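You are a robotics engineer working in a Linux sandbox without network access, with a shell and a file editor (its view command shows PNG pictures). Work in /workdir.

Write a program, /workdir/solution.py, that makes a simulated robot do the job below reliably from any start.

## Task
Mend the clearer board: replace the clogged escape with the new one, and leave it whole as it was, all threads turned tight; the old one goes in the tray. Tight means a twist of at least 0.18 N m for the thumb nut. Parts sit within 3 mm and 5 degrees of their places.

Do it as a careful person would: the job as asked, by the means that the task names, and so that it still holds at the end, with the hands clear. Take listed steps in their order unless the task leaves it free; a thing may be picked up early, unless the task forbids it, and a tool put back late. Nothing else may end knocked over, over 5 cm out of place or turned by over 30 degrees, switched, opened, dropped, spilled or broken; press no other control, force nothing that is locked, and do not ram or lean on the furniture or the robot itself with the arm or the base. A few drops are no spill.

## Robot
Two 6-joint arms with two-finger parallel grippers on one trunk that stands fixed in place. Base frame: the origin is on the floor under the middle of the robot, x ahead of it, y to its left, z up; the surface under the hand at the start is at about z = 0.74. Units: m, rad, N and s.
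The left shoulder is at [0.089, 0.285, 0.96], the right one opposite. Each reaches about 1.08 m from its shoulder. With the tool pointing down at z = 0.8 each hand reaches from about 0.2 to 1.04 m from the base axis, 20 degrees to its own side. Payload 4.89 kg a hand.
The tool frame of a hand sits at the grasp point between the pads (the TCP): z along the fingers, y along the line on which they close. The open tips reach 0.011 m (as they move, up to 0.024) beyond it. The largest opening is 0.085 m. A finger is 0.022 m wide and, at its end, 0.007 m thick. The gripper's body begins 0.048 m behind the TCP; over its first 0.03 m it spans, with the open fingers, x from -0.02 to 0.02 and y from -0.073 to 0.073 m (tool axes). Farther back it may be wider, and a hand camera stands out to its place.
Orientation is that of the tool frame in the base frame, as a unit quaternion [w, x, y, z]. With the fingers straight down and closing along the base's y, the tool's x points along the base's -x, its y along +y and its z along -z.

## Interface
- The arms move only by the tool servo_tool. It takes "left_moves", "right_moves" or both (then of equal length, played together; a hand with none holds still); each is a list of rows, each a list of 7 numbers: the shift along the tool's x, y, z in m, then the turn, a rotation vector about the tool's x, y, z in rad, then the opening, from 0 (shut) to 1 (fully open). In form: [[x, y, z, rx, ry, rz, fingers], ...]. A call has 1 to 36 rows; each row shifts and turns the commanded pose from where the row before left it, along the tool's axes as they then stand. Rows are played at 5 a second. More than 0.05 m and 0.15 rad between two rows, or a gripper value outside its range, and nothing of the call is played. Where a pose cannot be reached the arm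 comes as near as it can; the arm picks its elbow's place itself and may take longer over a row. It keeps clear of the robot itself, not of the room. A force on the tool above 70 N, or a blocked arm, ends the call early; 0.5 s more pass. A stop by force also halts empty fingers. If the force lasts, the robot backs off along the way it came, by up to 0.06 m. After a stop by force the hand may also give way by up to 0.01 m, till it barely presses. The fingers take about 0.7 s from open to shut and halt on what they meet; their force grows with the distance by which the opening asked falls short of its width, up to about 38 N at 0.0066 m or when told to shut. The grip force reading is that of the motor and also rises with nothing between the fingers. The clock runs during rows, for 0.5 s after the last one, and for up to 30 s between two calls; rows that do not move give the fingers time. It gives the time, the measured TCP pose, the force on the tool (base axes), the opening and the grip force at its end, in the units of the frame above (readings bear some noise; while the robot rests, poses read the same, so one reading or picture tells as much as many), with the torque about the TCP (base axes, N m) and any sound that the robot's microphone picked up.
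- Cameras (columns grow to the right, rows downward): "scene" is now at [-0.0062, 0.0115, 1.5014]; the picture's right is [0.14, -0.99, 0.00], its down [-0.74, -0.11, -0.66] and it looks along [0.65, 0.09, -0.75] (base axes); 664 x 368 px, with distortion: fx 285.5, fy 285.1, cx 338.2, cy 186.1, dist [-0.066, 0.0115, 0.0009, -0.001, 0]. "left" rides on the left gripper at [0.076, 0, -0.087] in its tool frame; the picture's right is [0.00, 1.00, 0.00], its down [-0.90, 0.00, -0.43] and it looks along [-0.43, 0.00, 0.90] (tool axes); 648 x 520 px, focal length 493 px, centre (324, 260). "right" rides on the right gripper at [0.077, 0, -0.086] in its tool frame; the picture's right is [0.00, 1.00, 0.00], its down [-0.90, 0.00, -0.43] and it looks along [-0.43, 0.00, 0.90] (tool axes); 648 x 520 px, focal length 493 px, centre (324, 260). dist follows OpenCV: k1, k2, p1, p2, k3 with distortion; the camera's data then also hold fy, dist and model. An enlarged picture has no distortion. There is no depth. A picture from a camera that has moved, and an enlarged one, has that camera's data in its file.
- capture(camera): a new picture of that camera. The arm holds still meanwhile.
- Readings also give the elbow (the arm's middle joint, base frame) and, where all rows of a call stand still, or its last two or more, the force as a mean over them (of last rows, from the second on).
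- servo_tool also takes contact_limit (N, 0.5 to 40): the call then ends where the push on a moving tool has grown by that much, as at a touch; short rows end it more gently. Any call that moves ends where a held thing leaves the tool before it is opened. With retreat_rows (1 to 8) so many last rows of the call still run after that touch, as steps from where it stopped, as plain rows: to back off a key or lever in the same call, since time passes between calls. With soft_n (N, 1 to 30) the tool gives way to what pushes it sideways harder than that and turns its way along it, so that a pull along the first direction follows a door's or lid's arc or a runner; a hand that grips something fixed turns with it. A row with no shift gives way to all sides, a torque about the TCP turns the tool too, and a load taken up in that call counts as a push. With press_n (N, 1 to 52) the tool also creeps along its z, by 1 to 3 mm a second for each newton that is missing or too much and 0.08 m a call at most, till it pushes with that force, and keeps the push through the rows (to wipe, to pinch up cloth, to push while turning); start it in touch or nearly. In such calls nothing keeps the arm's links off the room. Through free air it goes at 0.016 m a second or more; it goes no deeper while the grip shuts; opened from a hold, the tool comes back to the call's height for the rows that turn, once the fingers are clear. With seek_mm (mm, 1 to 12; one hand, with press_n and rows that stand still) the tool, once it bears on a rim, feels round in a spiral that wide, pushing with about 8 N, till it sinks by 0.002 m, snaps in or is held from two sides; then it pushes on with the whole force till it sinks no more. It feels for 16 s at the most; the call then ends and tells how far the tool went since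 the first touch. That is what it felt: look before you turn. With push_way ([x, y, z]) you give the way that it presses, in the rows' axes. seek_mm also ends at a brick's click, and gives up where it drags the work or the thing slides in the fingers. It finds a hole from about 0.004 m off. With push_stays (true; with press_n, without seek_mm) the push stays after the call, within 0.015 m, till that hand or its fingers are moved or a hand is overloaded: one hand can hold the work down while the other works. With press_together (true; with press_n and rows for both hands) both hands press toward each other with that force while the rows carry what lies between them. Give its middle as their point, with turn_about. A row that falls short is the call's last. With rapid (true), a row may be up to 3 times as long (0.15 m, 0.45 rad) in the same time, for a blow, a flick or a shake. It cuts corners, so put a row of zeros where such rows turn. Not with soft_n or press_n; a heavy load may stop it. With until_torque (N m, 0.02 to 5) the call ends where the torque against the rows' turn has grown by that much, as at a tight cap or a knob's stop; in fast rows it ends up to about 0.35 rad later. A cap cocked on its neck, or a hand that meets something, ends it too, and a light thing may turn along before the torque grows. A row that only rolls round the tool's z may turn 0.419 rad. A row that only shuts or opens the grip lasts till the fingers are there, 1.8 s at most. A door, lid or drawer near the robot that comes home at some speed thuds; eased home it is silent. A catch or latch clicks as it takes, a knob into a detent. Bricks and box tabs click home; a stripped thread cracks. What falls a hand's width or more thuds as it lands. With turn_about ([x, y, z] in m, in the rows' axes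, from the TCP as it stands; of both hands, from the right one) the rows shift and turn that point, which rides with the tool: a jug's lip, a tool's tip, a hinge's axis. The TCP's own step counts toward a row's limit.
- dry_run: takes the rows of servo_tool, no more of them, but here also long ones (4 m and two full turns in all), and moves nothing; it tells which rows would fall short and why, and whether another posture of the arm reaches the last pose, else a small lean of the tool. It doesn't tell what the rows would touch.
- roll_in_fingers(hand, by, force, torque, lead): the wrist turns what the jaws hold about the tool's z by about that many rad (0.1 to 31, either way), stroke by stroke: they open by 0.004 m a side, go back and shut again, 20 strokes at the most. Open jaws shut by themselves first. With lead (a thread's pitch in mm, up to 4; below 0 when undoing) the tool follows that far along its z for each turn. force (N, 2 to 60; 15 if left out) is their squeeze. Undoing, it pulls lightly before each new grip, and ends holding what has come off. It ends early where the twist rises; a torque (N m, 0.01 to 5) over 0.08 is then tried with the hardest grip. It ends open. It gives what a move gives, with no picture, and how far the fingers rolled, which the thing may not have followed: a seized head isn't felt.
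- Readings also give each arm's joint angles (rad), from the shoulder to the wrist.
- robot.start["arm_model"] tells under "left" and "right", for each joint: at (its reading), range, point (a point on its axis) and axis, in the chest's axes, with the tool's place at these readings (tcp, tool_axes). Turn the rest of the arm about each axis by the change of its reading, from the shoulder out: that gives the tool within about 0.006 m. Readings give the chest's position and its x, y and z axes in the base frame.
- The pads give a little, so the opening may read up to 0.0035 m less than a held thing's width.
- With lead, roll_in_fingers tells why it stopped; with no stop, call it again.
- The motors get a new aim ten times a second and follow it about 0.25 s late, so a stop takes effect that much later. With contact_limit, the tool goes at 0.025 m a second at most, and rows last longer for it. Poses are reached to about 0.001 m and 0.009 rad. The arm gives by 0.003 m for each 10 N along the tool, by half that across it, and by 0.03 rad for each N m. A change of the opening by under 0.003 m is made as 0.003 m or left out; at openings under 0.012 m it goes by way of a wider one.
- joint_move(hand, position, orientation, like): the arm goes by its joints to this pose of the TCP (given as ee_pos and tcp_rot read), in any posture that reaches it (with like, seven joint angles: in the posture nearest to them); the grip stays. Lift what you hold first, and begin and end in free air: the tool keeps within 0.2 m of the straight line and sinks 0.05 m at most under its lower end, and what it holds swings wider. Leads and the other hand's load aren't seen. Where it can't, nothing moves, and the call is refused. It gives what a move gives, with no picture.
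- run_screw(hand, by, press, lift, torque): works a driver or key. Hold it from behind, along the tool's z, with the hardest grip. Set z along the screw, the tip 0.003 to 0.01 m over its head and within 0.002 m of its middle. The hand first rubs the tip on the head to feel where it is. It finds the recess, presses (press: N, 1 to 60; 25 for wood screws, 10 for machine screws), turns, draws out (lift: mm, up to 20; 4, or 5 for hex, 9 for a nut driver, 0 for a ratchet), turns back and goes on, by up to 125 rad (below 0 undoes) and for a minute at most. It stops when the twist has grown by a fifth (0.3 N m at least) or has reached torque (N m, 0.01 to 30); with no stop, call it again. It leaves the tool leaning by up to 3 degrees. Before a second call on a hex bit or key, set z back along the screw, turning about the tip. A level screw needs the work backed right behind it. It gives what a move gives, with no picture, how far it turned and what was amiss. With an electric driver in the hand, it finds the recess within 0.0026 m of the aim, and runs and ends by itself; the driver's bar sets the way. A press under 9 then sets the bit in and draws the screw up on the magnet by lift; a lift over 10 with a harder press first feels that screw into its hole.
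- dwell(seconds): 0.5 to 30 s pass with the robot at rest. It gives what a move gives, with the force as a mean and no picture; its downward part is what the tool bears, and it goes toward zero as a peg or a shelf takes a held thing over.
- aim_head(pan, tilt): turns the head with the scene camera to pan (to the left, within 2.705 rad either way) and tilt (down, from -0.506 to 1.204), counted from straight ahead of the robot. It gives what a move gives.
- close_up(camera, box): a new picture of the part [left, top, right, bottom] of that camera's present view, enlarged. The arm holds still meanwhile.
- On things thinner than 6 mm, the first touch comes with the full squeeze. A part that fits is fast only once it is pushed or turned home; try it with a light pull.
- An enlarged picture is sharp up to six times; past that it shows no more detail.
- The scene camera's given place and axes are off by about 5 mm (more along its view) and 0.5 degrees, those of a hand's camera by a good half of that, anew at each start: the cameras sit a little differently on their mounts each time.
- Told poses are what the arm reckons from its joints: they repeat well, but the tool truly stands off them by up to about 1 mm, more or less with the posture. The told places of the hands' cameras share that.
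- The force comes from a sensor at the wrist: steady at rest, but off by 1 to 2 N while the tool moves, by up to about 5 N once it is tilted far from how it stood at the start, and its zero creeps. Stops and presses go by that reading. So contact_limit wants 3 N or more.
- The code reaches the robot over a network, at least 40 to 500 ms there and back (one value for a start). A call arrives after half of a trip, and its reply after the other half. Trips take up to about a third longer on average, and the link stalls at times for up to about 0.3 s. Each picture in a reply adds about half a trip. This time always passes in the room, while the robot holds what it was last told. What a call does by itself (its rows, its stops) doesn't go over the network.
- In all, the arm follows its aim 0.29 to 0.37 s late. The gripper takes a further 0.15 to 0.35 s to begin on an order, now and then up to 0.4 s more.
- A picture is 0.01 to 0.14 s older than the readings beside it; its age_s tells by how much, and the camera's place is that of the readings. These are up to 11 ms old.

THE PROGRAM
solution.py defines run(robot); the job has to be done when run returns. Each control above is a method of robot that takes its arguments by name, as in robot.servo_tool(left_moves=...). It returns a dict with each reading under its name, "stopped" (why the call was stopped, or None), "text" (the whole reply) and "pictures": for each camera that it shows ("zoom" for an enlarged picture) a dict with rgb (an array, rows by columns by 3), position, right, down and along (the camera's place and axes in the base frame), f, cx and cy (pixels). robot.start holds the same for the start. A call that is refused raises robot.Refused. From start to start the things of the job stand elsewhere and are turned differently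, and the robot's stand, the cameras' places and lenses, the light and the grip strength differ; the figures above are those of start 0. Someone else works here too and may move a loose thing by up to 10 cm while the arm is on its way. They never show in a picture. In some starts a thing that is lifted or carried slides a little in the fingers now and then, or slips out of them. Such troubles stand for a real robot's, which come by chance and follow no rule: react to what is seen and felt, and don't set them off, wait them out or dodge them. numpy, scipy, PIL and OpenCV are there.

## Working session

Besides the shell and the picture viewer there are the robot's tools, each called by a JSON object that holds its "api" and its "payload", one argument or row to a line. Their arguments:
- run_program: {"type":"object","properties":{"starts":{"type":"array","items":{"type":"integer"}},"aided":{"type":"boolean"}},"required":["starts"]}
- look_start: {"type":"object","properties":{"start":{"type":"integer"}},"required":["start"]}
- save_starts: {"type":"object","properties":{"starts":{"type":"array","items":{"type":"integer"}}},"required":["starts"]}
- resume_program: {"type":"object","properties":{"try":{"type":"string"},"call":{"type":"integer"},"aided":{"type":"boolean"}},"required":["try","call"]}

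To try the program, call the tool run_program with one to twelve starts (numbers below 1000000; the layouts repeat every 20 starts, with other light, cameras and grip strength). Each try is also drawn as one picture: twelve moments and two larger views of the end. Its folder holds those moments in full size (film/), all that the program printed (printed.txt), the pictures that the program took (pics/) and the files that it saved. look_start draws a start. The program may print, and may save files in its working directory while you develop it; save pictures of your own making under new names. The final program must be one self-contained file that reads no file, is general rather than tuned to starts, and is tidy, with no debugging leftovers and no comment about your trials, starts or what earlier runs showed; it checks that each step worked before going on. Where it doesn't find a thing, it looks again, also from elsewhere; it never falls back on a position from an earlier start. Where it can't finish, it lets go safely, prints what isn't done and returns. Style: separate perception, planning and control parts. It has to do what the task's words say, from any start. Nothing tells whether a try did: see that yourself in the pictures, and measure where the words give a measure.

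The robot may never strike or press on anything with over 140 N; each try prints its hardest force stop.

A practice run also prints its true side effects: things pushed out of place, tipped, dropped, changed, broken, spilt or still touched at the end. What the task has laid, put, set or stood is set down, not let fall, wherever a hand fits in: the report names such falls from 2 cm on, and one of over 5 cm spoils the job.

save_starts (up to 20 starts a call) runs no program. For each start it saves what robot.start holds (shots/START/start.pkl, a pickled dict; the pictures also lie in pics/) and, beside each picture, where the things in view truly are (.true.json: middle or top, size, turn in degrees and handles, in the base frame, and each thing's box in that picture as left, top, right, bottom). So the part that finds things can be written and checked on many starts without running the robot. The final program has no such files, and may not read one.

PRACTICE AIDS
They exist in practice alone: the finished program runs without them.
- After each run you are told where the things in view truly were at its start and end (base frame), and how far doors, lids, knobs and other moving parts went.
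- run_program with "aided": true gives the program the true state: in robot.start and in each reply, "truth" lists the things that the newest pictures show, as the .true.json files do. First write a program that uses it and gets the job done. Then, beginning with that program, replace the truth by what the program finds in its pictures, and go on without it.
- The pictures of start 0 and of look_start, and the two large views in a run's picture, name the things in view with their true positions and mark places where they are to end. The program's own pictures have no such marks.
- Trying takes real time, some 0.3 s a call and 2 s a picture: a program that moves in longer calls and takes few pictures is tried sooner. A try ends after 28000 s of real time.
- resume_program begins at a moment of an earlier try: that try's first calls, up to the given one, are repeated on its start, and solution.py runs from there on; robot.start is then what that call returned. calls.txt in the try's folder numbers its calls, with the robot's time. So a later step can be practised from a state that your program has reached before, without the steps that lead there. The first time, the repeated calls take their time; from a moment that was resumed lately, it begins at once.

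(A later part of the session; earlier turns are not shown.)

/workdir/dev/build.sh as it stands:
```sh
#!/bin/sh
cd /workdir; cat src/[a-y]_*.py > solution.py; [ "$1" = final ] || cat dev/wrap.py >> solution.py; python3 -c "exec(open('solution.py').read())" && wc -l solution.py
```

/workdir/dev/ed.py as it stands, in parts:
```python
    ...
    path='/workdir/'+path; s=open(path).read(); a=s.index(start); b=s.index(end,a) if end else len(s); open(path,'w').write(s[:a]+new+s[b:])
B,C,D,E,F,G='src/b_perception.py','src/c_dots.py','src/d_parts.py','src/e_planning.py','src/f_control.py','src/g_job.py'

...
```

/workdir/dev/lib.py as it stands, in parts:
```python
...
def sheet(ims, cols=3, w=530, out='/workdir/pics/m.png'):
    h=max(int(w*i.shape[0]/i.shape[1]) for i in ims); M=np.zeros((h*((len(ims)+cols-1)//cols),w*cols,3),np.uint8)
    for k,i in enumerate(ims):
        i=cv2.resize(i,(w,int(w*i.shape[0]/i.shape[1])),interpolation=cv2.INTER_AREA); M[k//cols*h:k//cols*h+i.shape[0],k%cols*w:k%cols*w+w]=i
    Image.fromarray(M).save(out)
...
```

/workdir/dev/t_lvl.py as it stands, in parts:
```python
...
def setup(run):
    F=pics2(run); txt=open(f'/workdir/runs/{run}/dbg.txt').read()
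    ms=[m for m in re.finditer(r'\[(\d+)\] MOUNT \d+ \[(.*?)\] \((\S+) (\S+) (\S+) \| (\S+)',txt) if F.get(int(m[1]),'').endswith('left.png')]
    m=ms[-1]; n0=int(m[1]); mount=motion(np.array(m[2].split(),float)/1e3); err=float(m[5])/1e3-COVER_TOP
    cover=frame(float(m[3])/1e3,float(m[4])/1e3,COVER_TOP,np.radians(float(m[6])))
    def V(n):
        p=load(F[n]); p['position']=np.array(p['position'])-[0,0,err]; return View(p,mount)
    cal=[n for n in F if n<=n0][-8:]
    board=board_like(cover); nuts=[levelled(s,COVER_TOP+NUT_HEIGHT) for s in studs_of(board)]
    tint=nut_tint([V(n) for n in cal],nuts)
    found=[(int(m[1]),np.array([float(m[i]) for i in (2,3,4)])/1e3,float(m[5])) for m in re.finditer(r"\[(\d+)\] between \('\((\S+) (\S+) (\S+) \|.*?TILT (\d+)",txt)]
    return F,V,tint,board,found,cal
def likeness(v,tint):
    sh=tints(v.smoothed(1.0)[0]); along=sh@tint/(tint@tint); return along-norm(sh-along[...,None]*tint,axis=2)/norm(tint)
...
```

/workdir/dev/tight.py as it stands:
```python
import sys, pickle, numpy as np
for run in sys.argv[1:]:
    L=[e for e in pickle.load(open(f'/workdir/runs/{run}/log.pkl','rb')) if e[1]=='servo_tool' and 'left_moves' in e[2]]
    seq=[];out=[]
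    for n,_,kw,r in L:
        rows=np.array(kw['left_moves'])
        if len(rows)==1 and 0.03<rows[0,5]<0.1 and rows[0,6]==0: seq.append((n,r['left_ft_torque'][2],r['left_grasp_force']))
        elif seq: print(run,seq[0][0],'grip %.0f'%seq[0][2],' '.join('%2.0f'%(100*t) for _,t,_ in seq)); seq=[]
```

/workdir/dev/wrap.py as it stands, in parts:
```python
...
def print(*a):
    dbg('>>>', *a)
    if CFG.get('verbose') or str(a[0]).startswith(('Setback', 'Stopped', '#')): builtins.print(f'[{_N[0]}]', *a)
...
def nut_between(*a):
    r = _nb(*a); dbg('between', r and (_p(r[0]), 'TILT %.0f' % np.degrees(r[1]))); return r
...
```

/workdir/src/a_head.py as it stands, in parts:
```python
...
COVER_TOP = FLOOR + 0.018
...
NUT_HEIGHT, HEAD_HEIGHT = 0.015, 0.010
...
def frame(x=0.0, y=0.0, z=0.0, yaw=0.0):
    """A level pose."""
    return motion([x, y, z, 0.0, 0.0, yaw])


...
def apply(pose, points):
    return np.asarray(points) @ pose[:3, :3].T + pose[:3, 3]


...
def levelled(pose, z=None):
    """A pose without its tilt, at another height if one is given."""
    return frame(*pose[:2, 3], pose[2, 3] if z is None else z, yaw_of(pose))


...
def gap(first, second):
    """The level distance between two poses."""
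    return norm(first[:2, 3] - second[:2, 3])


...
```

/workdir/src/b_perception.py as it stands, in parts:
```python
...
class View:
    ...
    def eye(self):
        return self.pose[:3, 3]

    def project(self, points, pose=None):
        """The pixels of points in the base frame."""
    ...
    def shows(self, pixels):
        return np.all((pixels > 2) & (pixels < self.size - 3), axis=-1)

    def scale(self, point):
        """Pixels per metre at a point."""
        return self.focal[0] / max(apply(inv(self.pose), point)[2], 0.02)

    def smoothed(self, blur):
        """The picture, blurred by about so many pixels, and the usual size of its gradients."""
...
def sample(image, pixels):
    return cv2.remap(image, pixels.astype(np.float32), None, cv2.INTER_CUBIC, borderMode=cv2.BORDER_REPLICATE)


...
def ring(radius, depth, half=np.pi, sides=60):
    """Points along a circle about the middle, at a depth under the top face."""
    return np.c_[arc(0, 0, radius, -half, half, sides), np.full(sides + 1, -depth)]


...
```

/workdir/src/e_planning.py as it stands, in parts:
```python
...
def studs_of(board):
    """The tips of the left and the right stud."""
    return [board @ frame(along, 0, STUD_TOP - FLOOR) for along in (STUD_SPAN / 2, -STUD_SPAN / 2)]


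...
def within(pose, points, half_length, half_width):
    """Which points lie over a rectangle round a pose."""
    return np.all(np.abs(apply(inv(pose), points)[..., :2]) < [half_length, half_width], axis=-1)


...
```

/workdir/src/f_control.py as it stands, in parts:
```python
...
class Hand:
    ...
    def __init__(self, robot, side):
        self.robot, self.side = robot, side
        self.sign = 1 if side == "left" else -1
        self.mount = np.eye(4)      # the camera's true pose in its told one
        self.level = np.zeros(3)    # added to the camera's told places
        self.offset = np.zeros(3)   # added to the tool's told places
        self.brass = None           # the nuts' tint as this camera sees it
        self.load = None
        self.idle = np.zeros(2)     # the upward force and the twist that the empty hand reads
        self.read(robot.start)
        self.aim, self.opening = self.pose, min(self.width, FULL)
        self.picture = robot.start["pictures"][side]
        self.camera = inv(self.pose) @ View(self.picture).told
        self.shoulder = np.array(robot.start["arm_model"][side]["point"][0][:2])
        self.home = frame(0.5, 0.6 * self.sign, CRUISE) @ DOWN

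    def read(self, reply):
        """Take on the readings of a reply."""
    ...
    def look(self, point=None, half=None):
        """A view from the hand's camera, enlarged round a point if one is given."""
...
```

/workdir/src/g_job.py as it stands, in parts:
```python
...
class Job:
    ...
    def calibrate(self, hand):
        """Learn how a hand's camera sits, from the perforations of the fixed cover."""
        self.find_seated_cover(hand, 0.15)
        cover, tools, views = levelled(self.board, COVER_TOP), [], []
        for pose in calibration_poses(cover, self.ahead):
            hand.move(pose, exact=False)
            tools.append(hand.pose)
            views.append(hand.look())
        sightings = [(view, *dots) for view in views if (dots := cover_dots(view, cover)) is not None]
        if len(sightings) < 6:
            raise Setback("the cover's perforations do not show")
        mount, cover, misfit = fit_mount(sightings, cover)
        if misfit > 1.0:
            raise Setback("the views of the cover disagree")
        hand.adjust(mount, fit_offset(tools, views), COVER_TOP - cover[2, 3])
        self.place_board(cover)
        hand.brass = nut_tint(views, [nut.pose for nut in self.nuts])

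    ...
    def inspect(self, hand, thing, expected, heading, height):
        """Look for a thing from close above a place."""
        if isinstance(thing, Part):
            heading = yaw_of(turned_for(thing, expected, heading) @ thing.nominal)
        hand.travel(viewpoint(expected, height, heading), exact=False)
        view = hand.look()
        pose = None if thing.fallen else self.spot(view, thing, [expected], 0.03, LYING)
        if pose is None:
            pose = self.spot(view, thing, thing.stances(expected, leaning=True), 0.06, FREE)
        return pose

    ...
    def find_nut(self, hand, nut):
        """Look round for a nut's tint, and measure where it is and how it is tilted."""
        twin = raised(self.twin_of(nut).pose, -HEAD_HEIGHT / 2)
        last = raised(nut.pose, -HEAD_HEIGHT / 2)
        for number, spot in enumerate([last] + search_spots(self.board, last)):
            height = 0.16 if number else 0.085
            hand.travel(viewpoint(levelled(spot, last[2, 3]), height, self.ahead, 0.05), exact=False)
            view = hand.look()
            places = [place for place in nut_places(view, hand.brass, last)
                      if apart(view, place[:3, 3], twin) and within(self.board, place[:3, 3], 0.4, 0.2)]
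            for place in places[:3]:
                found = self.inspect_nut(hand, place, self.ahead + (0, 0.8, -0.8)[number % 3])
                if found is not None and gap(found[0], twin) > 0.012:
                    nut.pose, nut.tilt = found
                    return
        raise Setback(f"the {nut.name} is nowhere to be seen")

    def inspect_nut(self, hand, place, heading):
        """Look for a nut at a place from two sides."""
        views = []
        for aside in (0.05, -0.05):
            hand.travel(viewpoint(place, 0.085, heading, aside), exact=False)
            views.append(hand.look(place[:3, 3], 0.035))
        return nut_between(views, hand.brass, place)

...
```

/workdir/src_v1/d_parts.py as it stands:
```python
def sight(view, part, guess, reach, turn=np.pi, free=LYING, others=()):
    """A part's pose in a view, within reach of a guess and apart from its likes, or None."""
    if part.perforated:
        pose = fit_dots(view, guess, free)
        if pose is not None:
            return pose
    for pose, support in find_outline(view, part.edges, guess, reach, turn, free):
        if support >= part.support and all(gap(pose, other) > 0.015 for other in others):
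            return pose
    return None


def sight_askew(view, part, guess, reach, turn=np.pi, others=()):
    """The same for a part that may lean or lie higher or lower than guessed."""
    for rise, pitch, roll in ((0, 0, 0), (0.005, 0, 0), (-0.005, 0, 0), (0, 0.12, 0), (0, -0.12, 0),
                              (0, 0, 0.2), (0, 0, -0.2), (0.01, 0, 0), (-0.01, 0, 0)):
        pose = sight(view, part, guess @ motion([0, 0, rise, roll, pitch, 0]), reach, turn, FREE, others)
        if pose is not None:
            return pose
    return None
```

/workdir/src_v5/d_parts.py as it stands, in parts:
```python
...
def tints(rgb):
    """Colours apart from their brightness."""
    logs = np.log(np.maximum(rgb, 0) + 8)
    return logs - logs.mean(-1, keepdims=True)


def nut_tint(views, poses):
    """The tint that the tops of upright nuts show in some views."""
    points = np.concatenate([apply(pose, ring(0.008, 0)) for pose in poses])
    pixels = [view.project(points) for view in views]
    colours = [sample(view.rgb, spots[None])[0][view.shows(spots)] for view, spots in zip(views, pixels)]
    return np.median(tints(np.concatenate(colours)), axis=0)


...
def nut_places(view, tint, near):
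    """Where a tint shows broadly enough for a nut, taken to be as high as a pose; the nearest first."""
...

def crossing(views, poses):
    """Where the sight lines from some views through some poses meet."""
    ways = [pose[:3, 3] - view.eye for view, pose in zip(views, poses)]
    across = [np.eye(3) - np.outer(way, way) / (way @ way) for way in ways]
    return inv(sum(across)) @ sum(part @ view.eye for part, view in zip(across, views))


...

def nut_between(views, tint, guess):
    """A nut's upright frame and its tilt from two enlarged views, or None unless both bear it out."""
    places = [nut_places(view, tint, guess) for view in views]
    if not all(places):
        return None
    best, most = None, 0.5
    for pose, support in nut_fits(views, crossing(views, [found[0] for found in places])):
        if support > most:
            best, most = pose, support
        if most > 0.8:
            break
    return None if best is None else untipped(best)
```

```bash
cd /workdir && python3 - <<'EOF'
p='src/d_parts.py'
s=open(p).read()
old=s[s.index('def nut_tint'):s.index('def crossing')]
new='''def tint_at(views, points):
    """The tint that shows at most of some points in some views."""
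    pixels = [view.project(points) for view in views]
    colours = [sample(view.rgb, spots[None])[0][view.shows(spots)] for view, spots in zip(views, pixels)]
    return np.median(tints(np.concatenate(colours)), axis=0)


class Brass:
    """Tells the nuts from the board's wood by their tints, learnt from views of the whole board."""

    def __init__(self, views, board, nuts):
        self.tint = tint_at(views, np.concatenate([apply(nut, ring(0.008, 0)) for nut in nuts]))
        wood = self.likeness(tint_at(views, apply(board, ring(0.08, 0))))
        self.least = wood + 0.3 * (1 - wood)

    def likeness(self, shades):
        along = shades @ self.tint / (self.tint @ self.tint)
        return along - norm(shades - along[..., None] * self.tint, axis=-1) / norm(self.tint)

    def places(self, view, near):
        """Where brass shows broadly enough for a nut, taken to be as high as a pose; the nearest first."""
        side = int(0.014 * view.scale(near[:3, 3])) | 1
        brassy = self.likeness(tints(view.smoothed(1.0)[0])) > self.least
        cores = cv2.blur(brassy.astype(np.float32), (side, side)) > 0.55
        ways = map(view.ray, cv2.connectedComponentsWithStats(cores.astype(np.uint8))[3][1:])
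        places = [frame(*view.eye + way * (near[2, 3] - view.eye[2]) / way[2]) for way in ways]
        return sorted(places, key=lambda place: gap(place, near))


'''
s=s.replace(old,new)
s=s.replace('def nut_between(views, tint, guess):','def nut_between(views, brass, guess):').replace('places = [nut_places(view, tint, guess) for view in views]','places = [brass.places(view, guess) for view in views]')
open(p,'w').write(s)
p='src/g_job.py'
s=open(p).read()
s=s.replace('hand.brass = nut_tint(views, [nut.pose for nut in self.nuts])','hand.brass = Brass(views, self.board, [nut.pose for nut in self.nuts])')
s=s.replace('for place in nut_places(view, hand.brass, last)','for place in hand.brass.places(view, last)')
open(p,'w').write(s)
p='src/f_control.py'
s=open(p).read()
s=s.replace("# the nuts' tint as this camera sees it","# how the nuts look to this camera")
open(p,'w').write(s)
s=open('dev/t_lvl.py').read()
s=s.replace("tint=nut_tint([V(n) for n in cal],nuts)","tint=Brass([V(n) for n in cal],board,nuts)")
open('dev/t_lvl.py','w').write(s[:s.index('def likeness')])
EOF
grep -n "nut_places\|nut_tint\|tinted" src/*.py dev/wrap.py
cat > /tmp/t2.py <<'EOF'
exec(open('/workdir/dev/t_lvl.py').read())
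for run in sys.argv[1:]:
    F,V,brass,board,found,cal=setup(run); miss=[];rank=[];cnt=[]
    for n,p,t in found:
        p=p-[0,0,0.005]
        for k in (n-4,n-2,n):
            if k in F:
                v=V(k)
                if not v.shows(v.project(p)): continue
                P=brass.places(v,frame(*p)); miss.append(gap(P[0],frame(*p))*1e3 if P else 999); cnt.append(len(P))
    print(run,'least %.2f'%brass.least,'n',len(miss),'worst',np.round(np.sort(miss)[-4:],1),'counts',np.bincount(cnt),flush=True)
F,V,brass,board,found,cal=setup('040_start0')
for n in (245,259,273,275,277): print(n,[p[:2,3] for p in brass.places(V(n),frame(0.66,0.2,0.78))[:2]])
r=nut_between([V(275),V(277)],brass,frame(0.688,0.225,0.78)); print(r[0][:3,3],np.degrees(r[1]))
EOF
timeout 570 python3 /tmp/t2.py $(ls runs | grep -E "^(038|039|040|037)")
```

```text
037_start11 least 0.63 n 6 worst [1.4 1.4 1.6 1.7] counts [0 5 1]
037_start14 least 0.60 n 6 worst [1.4 1.5 1.6 1.6] counts [0 5 1]
037_start3 least 0.54 n 6 worst [1.5 1.5 1.5 1.7] counts [0 5 1]
037_start7 least 0.63 n 6 worst [1.4 1.4 1.5 1.5] counts [0 5 1]
038_start13 least 0.59 n 44 worst [ 5.9  9.5 11.1 11.6] counts [ 0 31 13]
038_start16 least 0.58 n 12 worst [1.4 1.4 1.5 1.7] counts [ 0 10  2]
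038_start2 least 0.60 n 24 worst [1.7 1.8 2.  2.4] counts [ 0 20  4]
038_start9 least 0.61 n 12 worst [1.7 1.8 1.9 1.9] counts [ 0 10  2]
039_start0 least 0.59 n 12 worst [1.5 1.6 1.6 1.7] counts [0 9 2 0 1]
039_start12 least 0.60 n 54 worst [3.5 3.9 4.  4.3] counts [ 0 44  5  5]
039_start17 least 0.61 n 48 worst [3.4 3.9 4.5 4.9] counts [ 0 47  1]
039_start5 least 0.58 n 36 worst [3.  3.3 3.5 4.2] counts [ 0 30  3  3]
040_start0 least 0.59 n 30 worst [5.  5.4 5.4 5.6] counts [ 0 26  2  1  1]
040_start10 least 0.57 n 45 worst [3.4 3.4 4.3 4.4] counts [ 0 31  3  3  6  1  0  1]
040_start18 least 0.56 n 42 worst [2.  2.1 3.4 4.6] counts [ 0 29 12  1]
040_start4 least 0.57 n 39 worst [2.3 2.4 3.5 4.6] counts [ 0 32  2  4  0  0  1]
245 [array([0.6808, 0.2309]), array([0.6965, 0.4125])]
259 [array([0.6806, 0.2307]), array([0.6997, 0.4188])]
273 [array([0.6865, 0.2339]), array([0.7046, 0.4233])]
275 [array([0.6863, 0.2355])]
277 [array([0.681 , 0.2305])]
[0.6894 0.2293 0.7682] 42.757618537738765
```

```bash
cd /workdir && cat > /tmp/t3.py <<'EOF'
exec(open('/workdir/dev/t_lvl.py').read())
ims=[]
for run in sys.argv[1:]:
    F,V,brass,board,found,cal=setup(run)
    for n,p,t in found:
        if t<10: continue
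        views=[V(n-2),V(n)]; g=frame(*p-[0,0,0.005]); t0=time.time()
        r=nut_between(views,brass,g); off=[gap(brass.places(v,g)[0],g)*1e3 for v in views]
        print(run,n,t,np.round(off,1),r and (np.round((r[0][:3,3]-p)*1e3,1),round(np.degrees(r[1]))),'%.0fs'%(time.time()-t0),flush=True)
        if max(off)>6:
            for v in views:
                o=v.rgb.astype(np.uint8).copy(); m=(brass.likeness(tints(v.smoothed(1.0)[0]))>brass.least).astype(np.uint8); cv2.drawContours(o,cv2.findContours(m,cv2.RETR_LIST,cv2.CHAIN_APPROX_NONE)[0],-1,(255,0,255),1); ims.append(o)
if ims: sheet(ims,4,380)
EOF
timeout 570 python3 /tmp/t3.py 038_start13 040_start18 039_start17
```

```text
038_start13 352 90.0 [5.9 3.2] (array([ 0., -0.,  0.]), 90) 5s
038_start13 369 90.0 [3.4 1.2] (array([ 0.1, -0. ,  0. ]), 90) 5s
038_start13 407 179.0 [1.2 0.8] (array([-0.,  0., -0.]), 179) 1s
038_start13 424 179.0 [2.1 2.1] (array([0., 0., 0.]), 179) 1s
038_start13 438 90.0 [3.4 1.1] (array([-0.,  0.,  0.]), 90) 5s
038_start13 490 14.0 [ 9.5 11.6] (array([-0.1, -0.1, -0. ]), 13) 16s
040_start18 134 180.0 [2.1 1.5] (array([0., 0., 0.]), 180) 1s
040_start18 151 180.0 [2. 2.] (array([-0., -0.,  0.]), 180) 1s
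040_start18 165 90.0 [3.4 1.3] (array([0. , 0. , 0.1]), 90) 5s
040_start18 213 45.0 [0.9 0.5] (array([0., 0., 0.]), 45) 16s
040_start18 230 43.0 [1.7 0.6] (array([-0.,  0., -0.]), 43) 4s
039_start17 141 90.0 [3.4 1.1] (array([-0. , -0.1, -0. ]), 90) 16s
039_start17 158 90.0 [3.4 1.1] (array([-0.,  0., -0.]), 90) 5s
039_start17 189 179.0 [1.8 1.6] (array([ 0.1,  0. , -0. ]), 179) 1s
039_start17 206 179.0 [2.  2.3] (array([ 0. , -0. , -0.1]), 179) 1s
039_start17 220 90.0 [3.4 1.4] (array([ 0. ,  0. , -0.1]), 90) 5s
039_start17 251 38.0 [0.9 1.1] (array([-0. , -0.1, -0.1]), 38) 16s
039_start17 268 47.0 [1.1 0.9] (array([0., 0., 0.]), 47) 2s
```

View /workdir/pics/m.png

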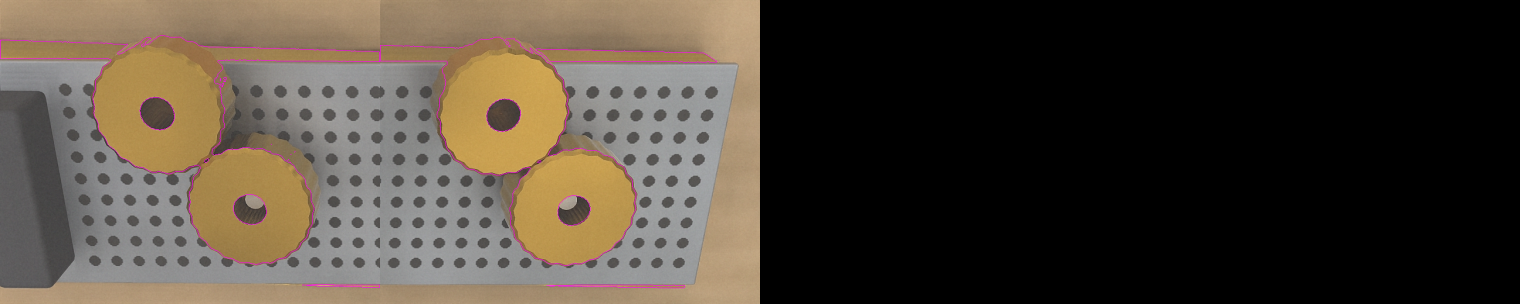

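```bash
cd /workdir && python3 - <<'EOF'
p='src/d_parts.py'
s=open(p).read()
old=s[s.index('    def places(self'):s.index('        ways = map(view.ray')]
new='''    def places(self, view, near, twin):
        """Where brass shows broadly enough for a nut, other than at its twin; the nearest to a pose first."""
        brassy = (self.likeness(tints(view.smoothed(1.0)[0])) > self.least).astype(np.float32)
        column, row = map(int, view.project(twin[:3, 3]))
        cv2.circle(brassy, (column, row), int(0.014 * view.scale(twin[:3, 3])), 0, -1)
        cores = cv2.blur(brassy, (int(0.014 * view.scale(near[:3, 3])) | 1,) * 2) > 0.55
'''
s=s.replace(old,new)
s=s.replace('def nut_between(views, brass, guess):','def nut_between(views, brass, guess, twin):').replace('brass.places(view, guess)','brass.places(view, guess, twin)')
open(p,'w').write(s)
p='src/g_job.py'
s=open(p).read()
old=s[s.index('            view = hand.look()\n            places = [place for place in hand.brass'):s.index('                if found is not None and gap(found[0], twin)')]
new='''            places = [place for place in hand.brass.places(hand.look(), last, twin)
                      if within(self.board, place[:3, 3], 0.4, 0.2)]
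            for place in places[:3]:
                found = self.inspect_nut(hand, place, twin, self.ahead + (0, 0.8, -0.8)[number % 3])
'''
s=s.replace(old,new)
s=s.replace('def inspect_nut(self, hand, place, heading):','def inspect_nut(self, hand, place, twin, heading):').replace('nut_between(views, hand.brass, place)','nut_between(views, hand.brass, place, twin)')
open(p,'w').write(s)
EOF
sed -n '/def find_nut/,/def find_studs/p' src/g_job.py
cat > /tmp/t4.py <<'EOF'
exec(open('/workdir/dev/t_lvl.py').read())
F,V,brass,board,found,cal=setup('038_start13')
twin=frame(0.657,0.183,0.782)
for n,p,t in found:
    if n!=490: continue
    g=frame(*p-[0,0,0.005])
    for k in (486,488,490): print(k,[np.round((q[:2,3]-p[:2])*1e3,1) for q in brass.places(V(k),g,twin)])
    t0=time.time(); r=nut_between([V(488),V(490)],brass,g,twin); print((r[0][:3,3]-p)*1e3,np.degrees(r[1]),time.time()-t0)
# leftovers of a masked twin in wide views
for run in ('038_start13','040_start18','040_start4','039_start17'):
    F,V,brass,board,found,cal=setup(run); a,b=[levelled(s,COVER_TOP+NUT_HEIGHT-0.005) for s in studs_of(board)]
    print(run,[[int(gap(q,a)*1e3) for q in brass.places(V(n),a,b)][:3] for n in cal])
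EOF
python3 /tmp/t4.py
```

```text
    def find_nut(self, hand, nut):
        """Look round for a nut's tint, and measure where it is and how it is tilted."""
        twin = raised(self.twin_of(nut).pose, -HEAD_HEIGHT / 2)
        last = raised(nut.pose, -HEAD_HEIGHT / 2)
        for number, spot in enumerate([last] + search_spots(self.board, last)):
            height = 0.16 if number else 0.085
            hand.travel(viewpoint(levelled(spot, last[2, 3]), height, self.ahead, 0.05), exact=False)
            places = [place for place in hand.brass.places(hand.look(), last, twin)
                      if within(self.board, place[:3, 3], 0.4, 0.2)]
            for place in places[:3]:
                found = self.inspect_nut(hand, place, twin, self.ahead + (0, 0.8, -0.8)[number % 3])
                if found is not None and gap(found[0], twin) > 0.012:
                    nut.pose, nut.tilt = found
                    return
        raise Setback(f"the {nut.name} is nowhere to be seen")

    def inspect_nut(self, hand, place, twin, heading):
        """Look for a nut at a place from two sides."""
        views = []
        for aside in (0.05, -0.05):
            hand.travel(viewpoint(place, 0.085, heading, aside), exact=False)
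            views.append(hand.look(place[:3, 3], 0.035))
        return nut_between(views, hand.brass, place, twin)

    def find_studs(self, hand, target, which=(0, 1)):
486 [array([-0.8, -0.4])]
488 [array([-1.4, -1.2])]
490 [array([-1.7,  0.4])]
[-1.2475  0.0151  1.4237] 2.1170362305188846 0.3252260684967041
038_start13 [[0], [1], [1], [0], [1], [1], [1], [1]]
040_start18 [[0], [1], [2], [0], [2], [1], [1], [1]]
040_start4 [[1], [1], [2], [0], [2], [1], [0], [1]]
039_start17 [[0], [1], [2], [0], [1], [1], [0], [1]]
```

```bash
cd /workdir && echo '{"mode":"nutdrop","n":5,"seed":11,"attempts":3}' > dev/cfg.json && dev/build.sh
```

```text
1802 solution.py
```

{"api": "run_program", "payload": {
  "starts": [0,7,1,8],
  "aided": true
}}

```text
start 0: the program ran to its end; ended at 708 s after 333 calls; force stops 0; side effects: none; picture: runs/041_start0/film.png
truly, at the start (base frame, m): clearer board middle [0.672, 0.137, 0.761], turned -74.0 degrees; new escape middle [0.768, 0.486, 0.748], turned 28.0 degrees; perforated cover middle [0.672, 0.137, 0.778], turned -74.0 degrees; thumb nut middle [0.659, 0.185, 0.78], turned -74.0 degrees; thumb nut middle [0.685, 0.089, 0.78], turned -74.0 degrees; clogged escape middle [0.672, 0.137, 0.762], turned -74.0 degrees; tray top [0.83, -0.271, 0.744], turned -110.0 degrees; tray middle [0.83, -0.271, 0.756], turned -110.0 degrees
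truly, at the end (base frame, m): clearer board middle [0.671, 0.138, 0.761], turned -74.0 degrees; new escape middle [0.768, 0.486, 0.748], turned 28.0 degrees; perforated cover middle [0.671, 0.138, 0.778], turned -74.0 degrees; thumb nut middle [0.657, 0.186, 0.78], turned 22.0 degrees; thumb nut middle [0.685, 0.09, 0.78], turned -26.0 degrees; clogged escape middle [0.671, 0.138, 0.762], turned -74.0 degrees; tray top [0.83, -0.271, 0.744], turned -110.0 degrees; separator middle [0.725, -0.761, 0.792], turned 0.0 degrees; separator middle [0.725, -0.796, 0.792], turned 0.0 degrees; separator middle [0.725, -0.829, 0.792], turned 0.0 degrees; comb section middle [0.569, -0.942, 0.794], turned -92.0 degrees; comb section middle [0.651, -0.942, 0.794], turned -87.0 degrees
[89] # drop
[106] # drop
[123] # drop
[140] # drop
[157] # drop
[305] # breakaway left nut [22, 16, 9, 14, 30, 27, 18, 12, 6, 6, 7, 4, 4, 3]
[332] # breakaway right nut [19, 13, 12, 10, 4, 8, 5, 2, 3, 3, 2, 3, 2, 4]

start 7: the program ran to its end; ended at 710 s after 364 calls; force stops 0; side effects: none; picture: runs/041_start7/film.png
truly, at the start (base frame, m): clearer board middle [0.703, 0.122, 0.761], turned -95.0 degrees; new escape middle [0.636, 0.43, 0.748], turned 15.0 degrees; perforated cover middle [0.703, 0.122, 0.778], turned -95.0 degrees; thumb nut middle [0.708, 0.172, 0.78], turned -95.0 degrees; thumb nut middle [0.699, 0.073, 0.78], turned -95.0 degrees; clogged escape middle [0.703, 0.122, 0.762], turned -95.0 degrees; tray top [0.707, -0.236, 0.744], turned -111.0 degrees; tray middle [0.707, -0.236, 0.756], turned -111.0 degrees
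truly, at the end (base frame, m): clearer board middle [0.703, 0.123, 0.761], turned -95.0 degrees; new escape middle [0.636, 0.43, 0.748], turned 15.0 degrees; perforated cover middle [0.703, 0.122, 0.778], turned -95.0 degrees; thumb nut middle [0.707, 0.172, 0.78], turned 14.0 degrees; thumb nut middle [0.698, 0.073, 0.78], turned -46.0 degrees; clogged escape middle [0.703, 0.122, 0.762], turned -95.0 degrees; tray top [0.707, -0.236, 0.744], turned -111.0 degrees; separator middle [0.675, -0.711, 0.792], turned 0.0 degrees; separator middle [0.675, -0.746, 0.792], turned 0.0 degrees; separator middle [0.675, -0.779, 0.792], turned 0.0 degrees; comb section middle [0.519, -0.892, 0.794], turned -92.0 degrees; comb section middle [0.601, -0.892, 0.794], turned -87.0 degrees; comb section middle [0.683, -0.892, 0.794], turned -91.0 degrees
[89] # drop
[123] # drop
[171] # drop
[205] # drop
[222] # drop
[336] # breakaway left nut [27, 17, 10, 7, 6, 7, 4, 4, 4, 2, 3, 1, 2, 3]
[363] # breakaway right nut [17, 14, 11, 8, 7, 5, 1, 3, 2, 1, 1, 0, 2, -1]

start 1: the program ran to its end; ended at 689 s after 340 calls; force stops 0; side effects: none; picture: runs/041_start1/film.png
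truly, at the start (base frame, m): clearer board middle [0.588, -0.074, 0.761], turned -83.0 degrees; new escape middle [0.666, 0.347, 0.748], turned 171.0 degrees; perforated cover middle [0.588, -0.074, 0.778], turned -83.0 degrees; thumb nut middle [0.581, -0.025, 0.78], turned -83.0 degrees; thumb nut middle [0.594, -0.124, 0.78], turned -83.0 degrees; clogged escape middle [0.588, -0.074, 0.762], turned -83.0 degrees; tray top [0.544, -0.436, 0.744], turned -96.0 degrees; tray middle [0.544, -0.436, 0.756], turned -96.0 degrees; leaflet middle [0.9, -0.186, 0.873], turned -83.0 degrees; clay plant pot middle [0.95, -0.54, 0.81], turned -98.0 degrees
truly, at the end (base frame, m): clearer board middle [0.587, -0.074, 0.761], turned -83.0 degrees; new escape middle [0.666, 0.347, 0.748], turned 171.0 degrees; perforated cover middle [0.587, -0.074, 0.778], turned -83.0 degrees; thumb nut middle [0.58, -0.024, 0.78], turned -56.0 degrees; thumb nut middle [0.593, -0.124, 0.78], turned -34.0 degrees; clogged escape middle [0.587, -0.074, 0.762], turned -83.0 degrees; tray top [0.544, -0.436, 0.744], turned -96.0 degrees; tray middle [0.544, -0.436, 0.756], turned -96.0 degrees; separator middle [0.575, -0.911, 0.792], turned 0.0 degrees
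[89] # drop
[106] # drop
[123] # drop
[140] # drop
[202] # drop
[312] # breakaway left nut [12, 21, 18, 15, 11, 5, 4, -2, 1, 2, 1, 3, 2, 3]
[339] # breakaway right nut [19, 13, 9, 8, 9, 8, 6, 3, 5, 4, 3, 3, 4, 3]

start 8: the program ran to its end; ended at 745 s after 415 calls; force stops 0; side effects: none; picture: runs/041_start8/film.png
truly, at the start (base frame, m): clearer board middle [0.541, 0.078, 0.761], turned -104.0 degrees; new escape middle [0.54, 0.455, 0.748], turned 157.0 degrees; perforated cover middle [0.541, 0.078, 0.778], turned -104.0 degrees; thumb nut middle [0.553, 0.126, 0.78], turned -104.0 degrees; thumb nut middle [0.529, 0.029, 0.78], turned -104.0 degrees; clogged escape middle [0.541, 0.078, 0.762], turned -104.0 degrees; tray top [0.638, -0.284, 0.744], turned -74.0 degrees; tray middle [0.638, -0.284, 0.756], turned -74.0 degrees; leaflet middle [0.892, 0.06, 0.873], turned -75.0 degrees; clay plant pot middle [0.95, -0.39, 0.81], turned -98.0 degrees
truly, at the end (base frame, m): clearer board middle [0.541, 0.078, 0.761], turned -104.0 degrees; new escape middle [0.54, 0.455, 0.748], turned 157.0 degrees; perforated cover middle [0.541, 0.078, 0.778], turned -104.0 degrees; thumb nut middle [0.552, 0.127, 0.78], turned -137.0 degrees; thumb nut middle [0.529, 0.03, 0.78], turned -55.0 degrees; clogged escape middle [0.541, 0.078, 0.762], turned -104.0 degrees; tray top [0.638, -0.284, 0.744], turned -74.0 degrees; separator middle [0.575, -0.761, 0.792], turned 0.0 degrees; separator middle [0.575, -0.796, 0.792], turned 0.0 degrees; separator middle [0.575, -0.829, 0.792], turned 0.0 degrees
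[130] # drop
[178] # drop
[240] # drop
[257] # drop
[274] # drop
[387] # breakaway left nut [19, 19, 15, 8, 8, 6, 5, 4, 4, 4, 3, 3, 3, 4]
[414] # breakaway right nut [20, 15, 12, 2, 5, 2, 2, 4, 2, 4, 3, 3, 4, 3]
```

```bash
cd /workdir; grep -h "# sweep\|is tight" $(grep -l "# sweep" runs/*/dbg.txt) | cut -c1-220; echo; for r in 041_start0 041_start7 041_start1 041_start8 039_start5 040_start18; do python3 dev/tight.py $r | head -1; grep -h "is tight\|breakaway" runs/$r/dbg.txt; done
```

```text
[120] >>> # sweep left nut 0.025 [-5, 7, 0, -3, -7, -2, -10, -3, -7, -1, 1, -8, 2, -1, 0, -2, -1, -1, -4, -2, -3, -2]
[227] >>> # sweep left nut -0.06 [2, 1, 4, -1, 5, 3, -4, -1, -1, 11, 6, 2, 1, -1, 14, 2, 3, 8, -8, 7, 8, 14, 2, -3, 1, 2, -1, 9, 6, 4]
[334] >>> # sweep left nut 0.025 [-12, -8, -9, -12, -10, -9, -7, -8, -1, -6, -5, -6, -4, -6, -4, -2, -2, -1, -3, -3, -2, -3, -3, -3, -2, -3, -3, -3, -4, -2]
[112] >>> # sweep left nut 0.025 [7, 0, -2, -8, -5, 0, -1, 3, -2, -4, -5, -5, -4, 4, -4, -1, -6, -2, 0, 0, 2, 0]
[219] >>> # sweep left nut -0.06 [4, 4, 2, 8, 11, 9, 17, 19, 25, 16, 15, 20, 17, 18, 17, 14, 9, 8, 0, 3, 12, 22, 22, 18, 15, 9, 5, 2, -3, 11]
[326] >>> # sweep left nut 0.025 [-11, -6, -7, 0, -2, -8, 1, 0, 4, 11, 0, -4, -7, -11, -13, -14, -13, -14, -16, -12, -13, -11, -12, -12, -9, -9, -8, -7, -8, -5]
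[115] >>> # sweep left nut 0.04 [-10, -5, -7, -14, -22, -16, -11, -4, 9, 1, -5, 1, -2, -2, -2, -2, -2, -3, -1, -1]
[168] >>> # sweep left nut -0.06 [2, 1, -1, 2, 4, -2, 2, 6, 10, 19, 13, 7, 11, 23, 26, 33, 38, 42, 35, 31, 27, 20, 15, 3, 15, 30, 44, 35, 28, 27, 21, 12]
[215] >>> # sweep left nut 0.04 [-25, -39, -35, -36, -33, -19, -7, -13, -16, -8, -8, -7, 0, -4, -2, -2, -2, -3, -3, -2, -2, -2, -2, -3, -2, -3]
[385] >>> # sweep right nut 0.04 [-10, -20, -29, -23, -12, -18, -13, -11, -8, -4, -7, -5, -1, -3, -2, -3, -2, -3, -3, 2, -3, -3, -4, -3]
[95] >>> # sweep left nut 0.04 [-14, -10, -20, -24, -19, -6, -13, -2, -7, -4, -1, -2, -1, -1, -2, -2, -2, -1, -2, -1]
[148] >>> # sweep left nut -0.06 [4, 3, 1, 3, 2, 5, 6, 8, 12, 22, 21, 13, 7, 19, 25, 26, 34, 42, 38, 31, 27, 21, 17, 11, 6, 19, 32, 39, 32, 24, 25, 15]
[195] >>> # sweep left nut 0.04 [-25, -37, -31, -27, -24, -18, -17, -12, -11, -7, -6, -3, -3, -3, -2, -1, -3, -2, -2, -2, -2, -3, -4, -2, -3, -4]
[366] >>> # sweep right nut 0.04 [-10, -24, -21, -20, -11, -12, -10, -4, -3, -6, -1, 0, -2, -4, -2, -2, -3, -3, -2, -4, -4, -1, -2, -2]

041_start0 266 grip 37 19 14  5 17 23 29 30 29 42 41
[275] >>> The left nut is tight, at 0.39 N m.
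[305] >>> # breakaway left nut [22, 16, 9, 14, 30, 27, 18, 12, 6, 6, 7, 4, 4, 3]
[332] >>> # breakaway right nut [19, 13, 12, 10, 4, 8, 5, 2, 3, 3, 2, 3, 2, 4]
041_start7 299 grip 40  6 11 16 22 27 25 38 44
[306] >>> The left nut is tight, at 0.36 N m.
[336] >>> # breakaway left nut [27, 17, 10, 7, 6, 7, 4, 4, 4, 2, 3, 1, 2, 3]
[363] >>> # breakaway right nut [17, 14, 11, 8, 7, 5, 1, 3, 2, 1, 1, 0, 2, -1]
041_start1 280 grip 39 16 27 28
[282] >>> The left nut is tight, at 0.30 N m.
[312] >>> # breakaway left nut [12, 21, 18, 15, 11, 5, 4, -2, 1, 2, 1, 3, 2, 3]
[339] >>> # breakaway right nut [19, 13, 9, 8, 9, 8, 6, 3, 5, 4, 3, 3, 4, 3]
041_start8 352 grip 39  8 10 23 30 35 38
[357] >>> The left nut is tight, at 0.35 N m.
[387] >>> # breakaway left nut [19, 19, 15, 8, 8, 6, 5, 4, 4, 4, 3, 3, 3, 4]
[414] >>> # breakaway right nut [20, 15, 12, 2, 5, 2, 2, 4, 2, 4, 3, 3, 4, 3]
039_start5 289 grip 42  8  7 13 18 17 27 31 40 40
[297] >>> The left nut is tight, at 0.39 N m.
[327] >>> # breakaway left nut [18, 8, 10, 12, 1, 1, 4, 1, -1, 2, 2, 2, 2, 3]
[354] >>> # breakaway right nut [14, 17, 20, 11, 6, 3, 5, 2, 3, 6, 2, 4, 3, 3]
040_start18 310 grip 44  5 19 37 39
[313] >>> The left nut is tight, at 0.36 N m.
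[343] >>> # breakaway left nut [20, 18, 18, 16, 10, 1, 7, 6, 1, 3, 3, 3, 3, 3]
[370] >>> # breakaway right nut [15, 4, 11, 7, 3, 4, 5, 3, 0, -2, 2, 2, 1, 1]
```

```bash
cd /workdir && dev/build.sh final && cp solution.py final_v6.py && rm -rf src_v6 && cp -r src src_v6 && python3 - <<'EOF'
import ast,re,collections
s=open('solution.py').read(); t=ast.parse(s)
words=collections.Counter(re.findall(r'[A-Za-z_]\w*',re.sub(r'""".*?"""|#.*?\n','\n',s,flags=re.S)))
defs=set()
for n in ast.walk(t):
    if isinstance(n,(ast.FunctionDef,ast.ClassDef)): defs.add(n.name)
    if isinstance(n,ast.Name) and isinstance(n.ctx,ast.Store): defs.add(n.id)
    if isinstance(n,ast.Attribute) and isinstance(n.ctx,ast.Store): defs.add(n.attr)
    if isinstance(n,ast.alias): defs.add(n.asname or n.name)
print('used once:',[d for d in defs if words[d]<2])
for f in ast.walk(t):
    if isinstance(f,ast.FunctionDef):
        loads={n.id for n in ast.walk(f) if isinstance(n,ast.Name) and isinstance(n.ctx,ast.Load)}
        st={n.id for n in ast.walk(f) if isinstance(n,ast.Name) and isinstance(n.ctx,ast.Store)}|{a.arg for a in f.args.args}
        u=st-loads-{'_','self'}
        if u: print(f.name,u)
print('longest',max(map(len,s.split('\n'))))
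EOF
grep -n -i "open(\|truth\|pickle\|debug\|trial\|start [0-9]\|cfg" solution.py; grep -n "print(" solution.py; tail -c 200 solution.py | od -c | tail -3; python3 -m pyflakes solution.py 2>&1 | head
```

```text
1654 solution.py
used once: ['run']
seen_from {'eye'}
stances {'leaning'}
longest 110
1136:                print("Setback:", setback)
1617:                print(f"The {nut.name} is tight, at {twist:.2f} N m.")
1649:            print(steps[0][0])
1653:        print(f"Stopped, as {trouble}. Not done: {', '.join(step[0] for step in steps)}.")
0000260   }   .   "   )  \n                   j   o   b   .   w   i   t
0000300   h   d   r   a   w   (   )  \n
0000310
python3.13: No module named pyflakes
```

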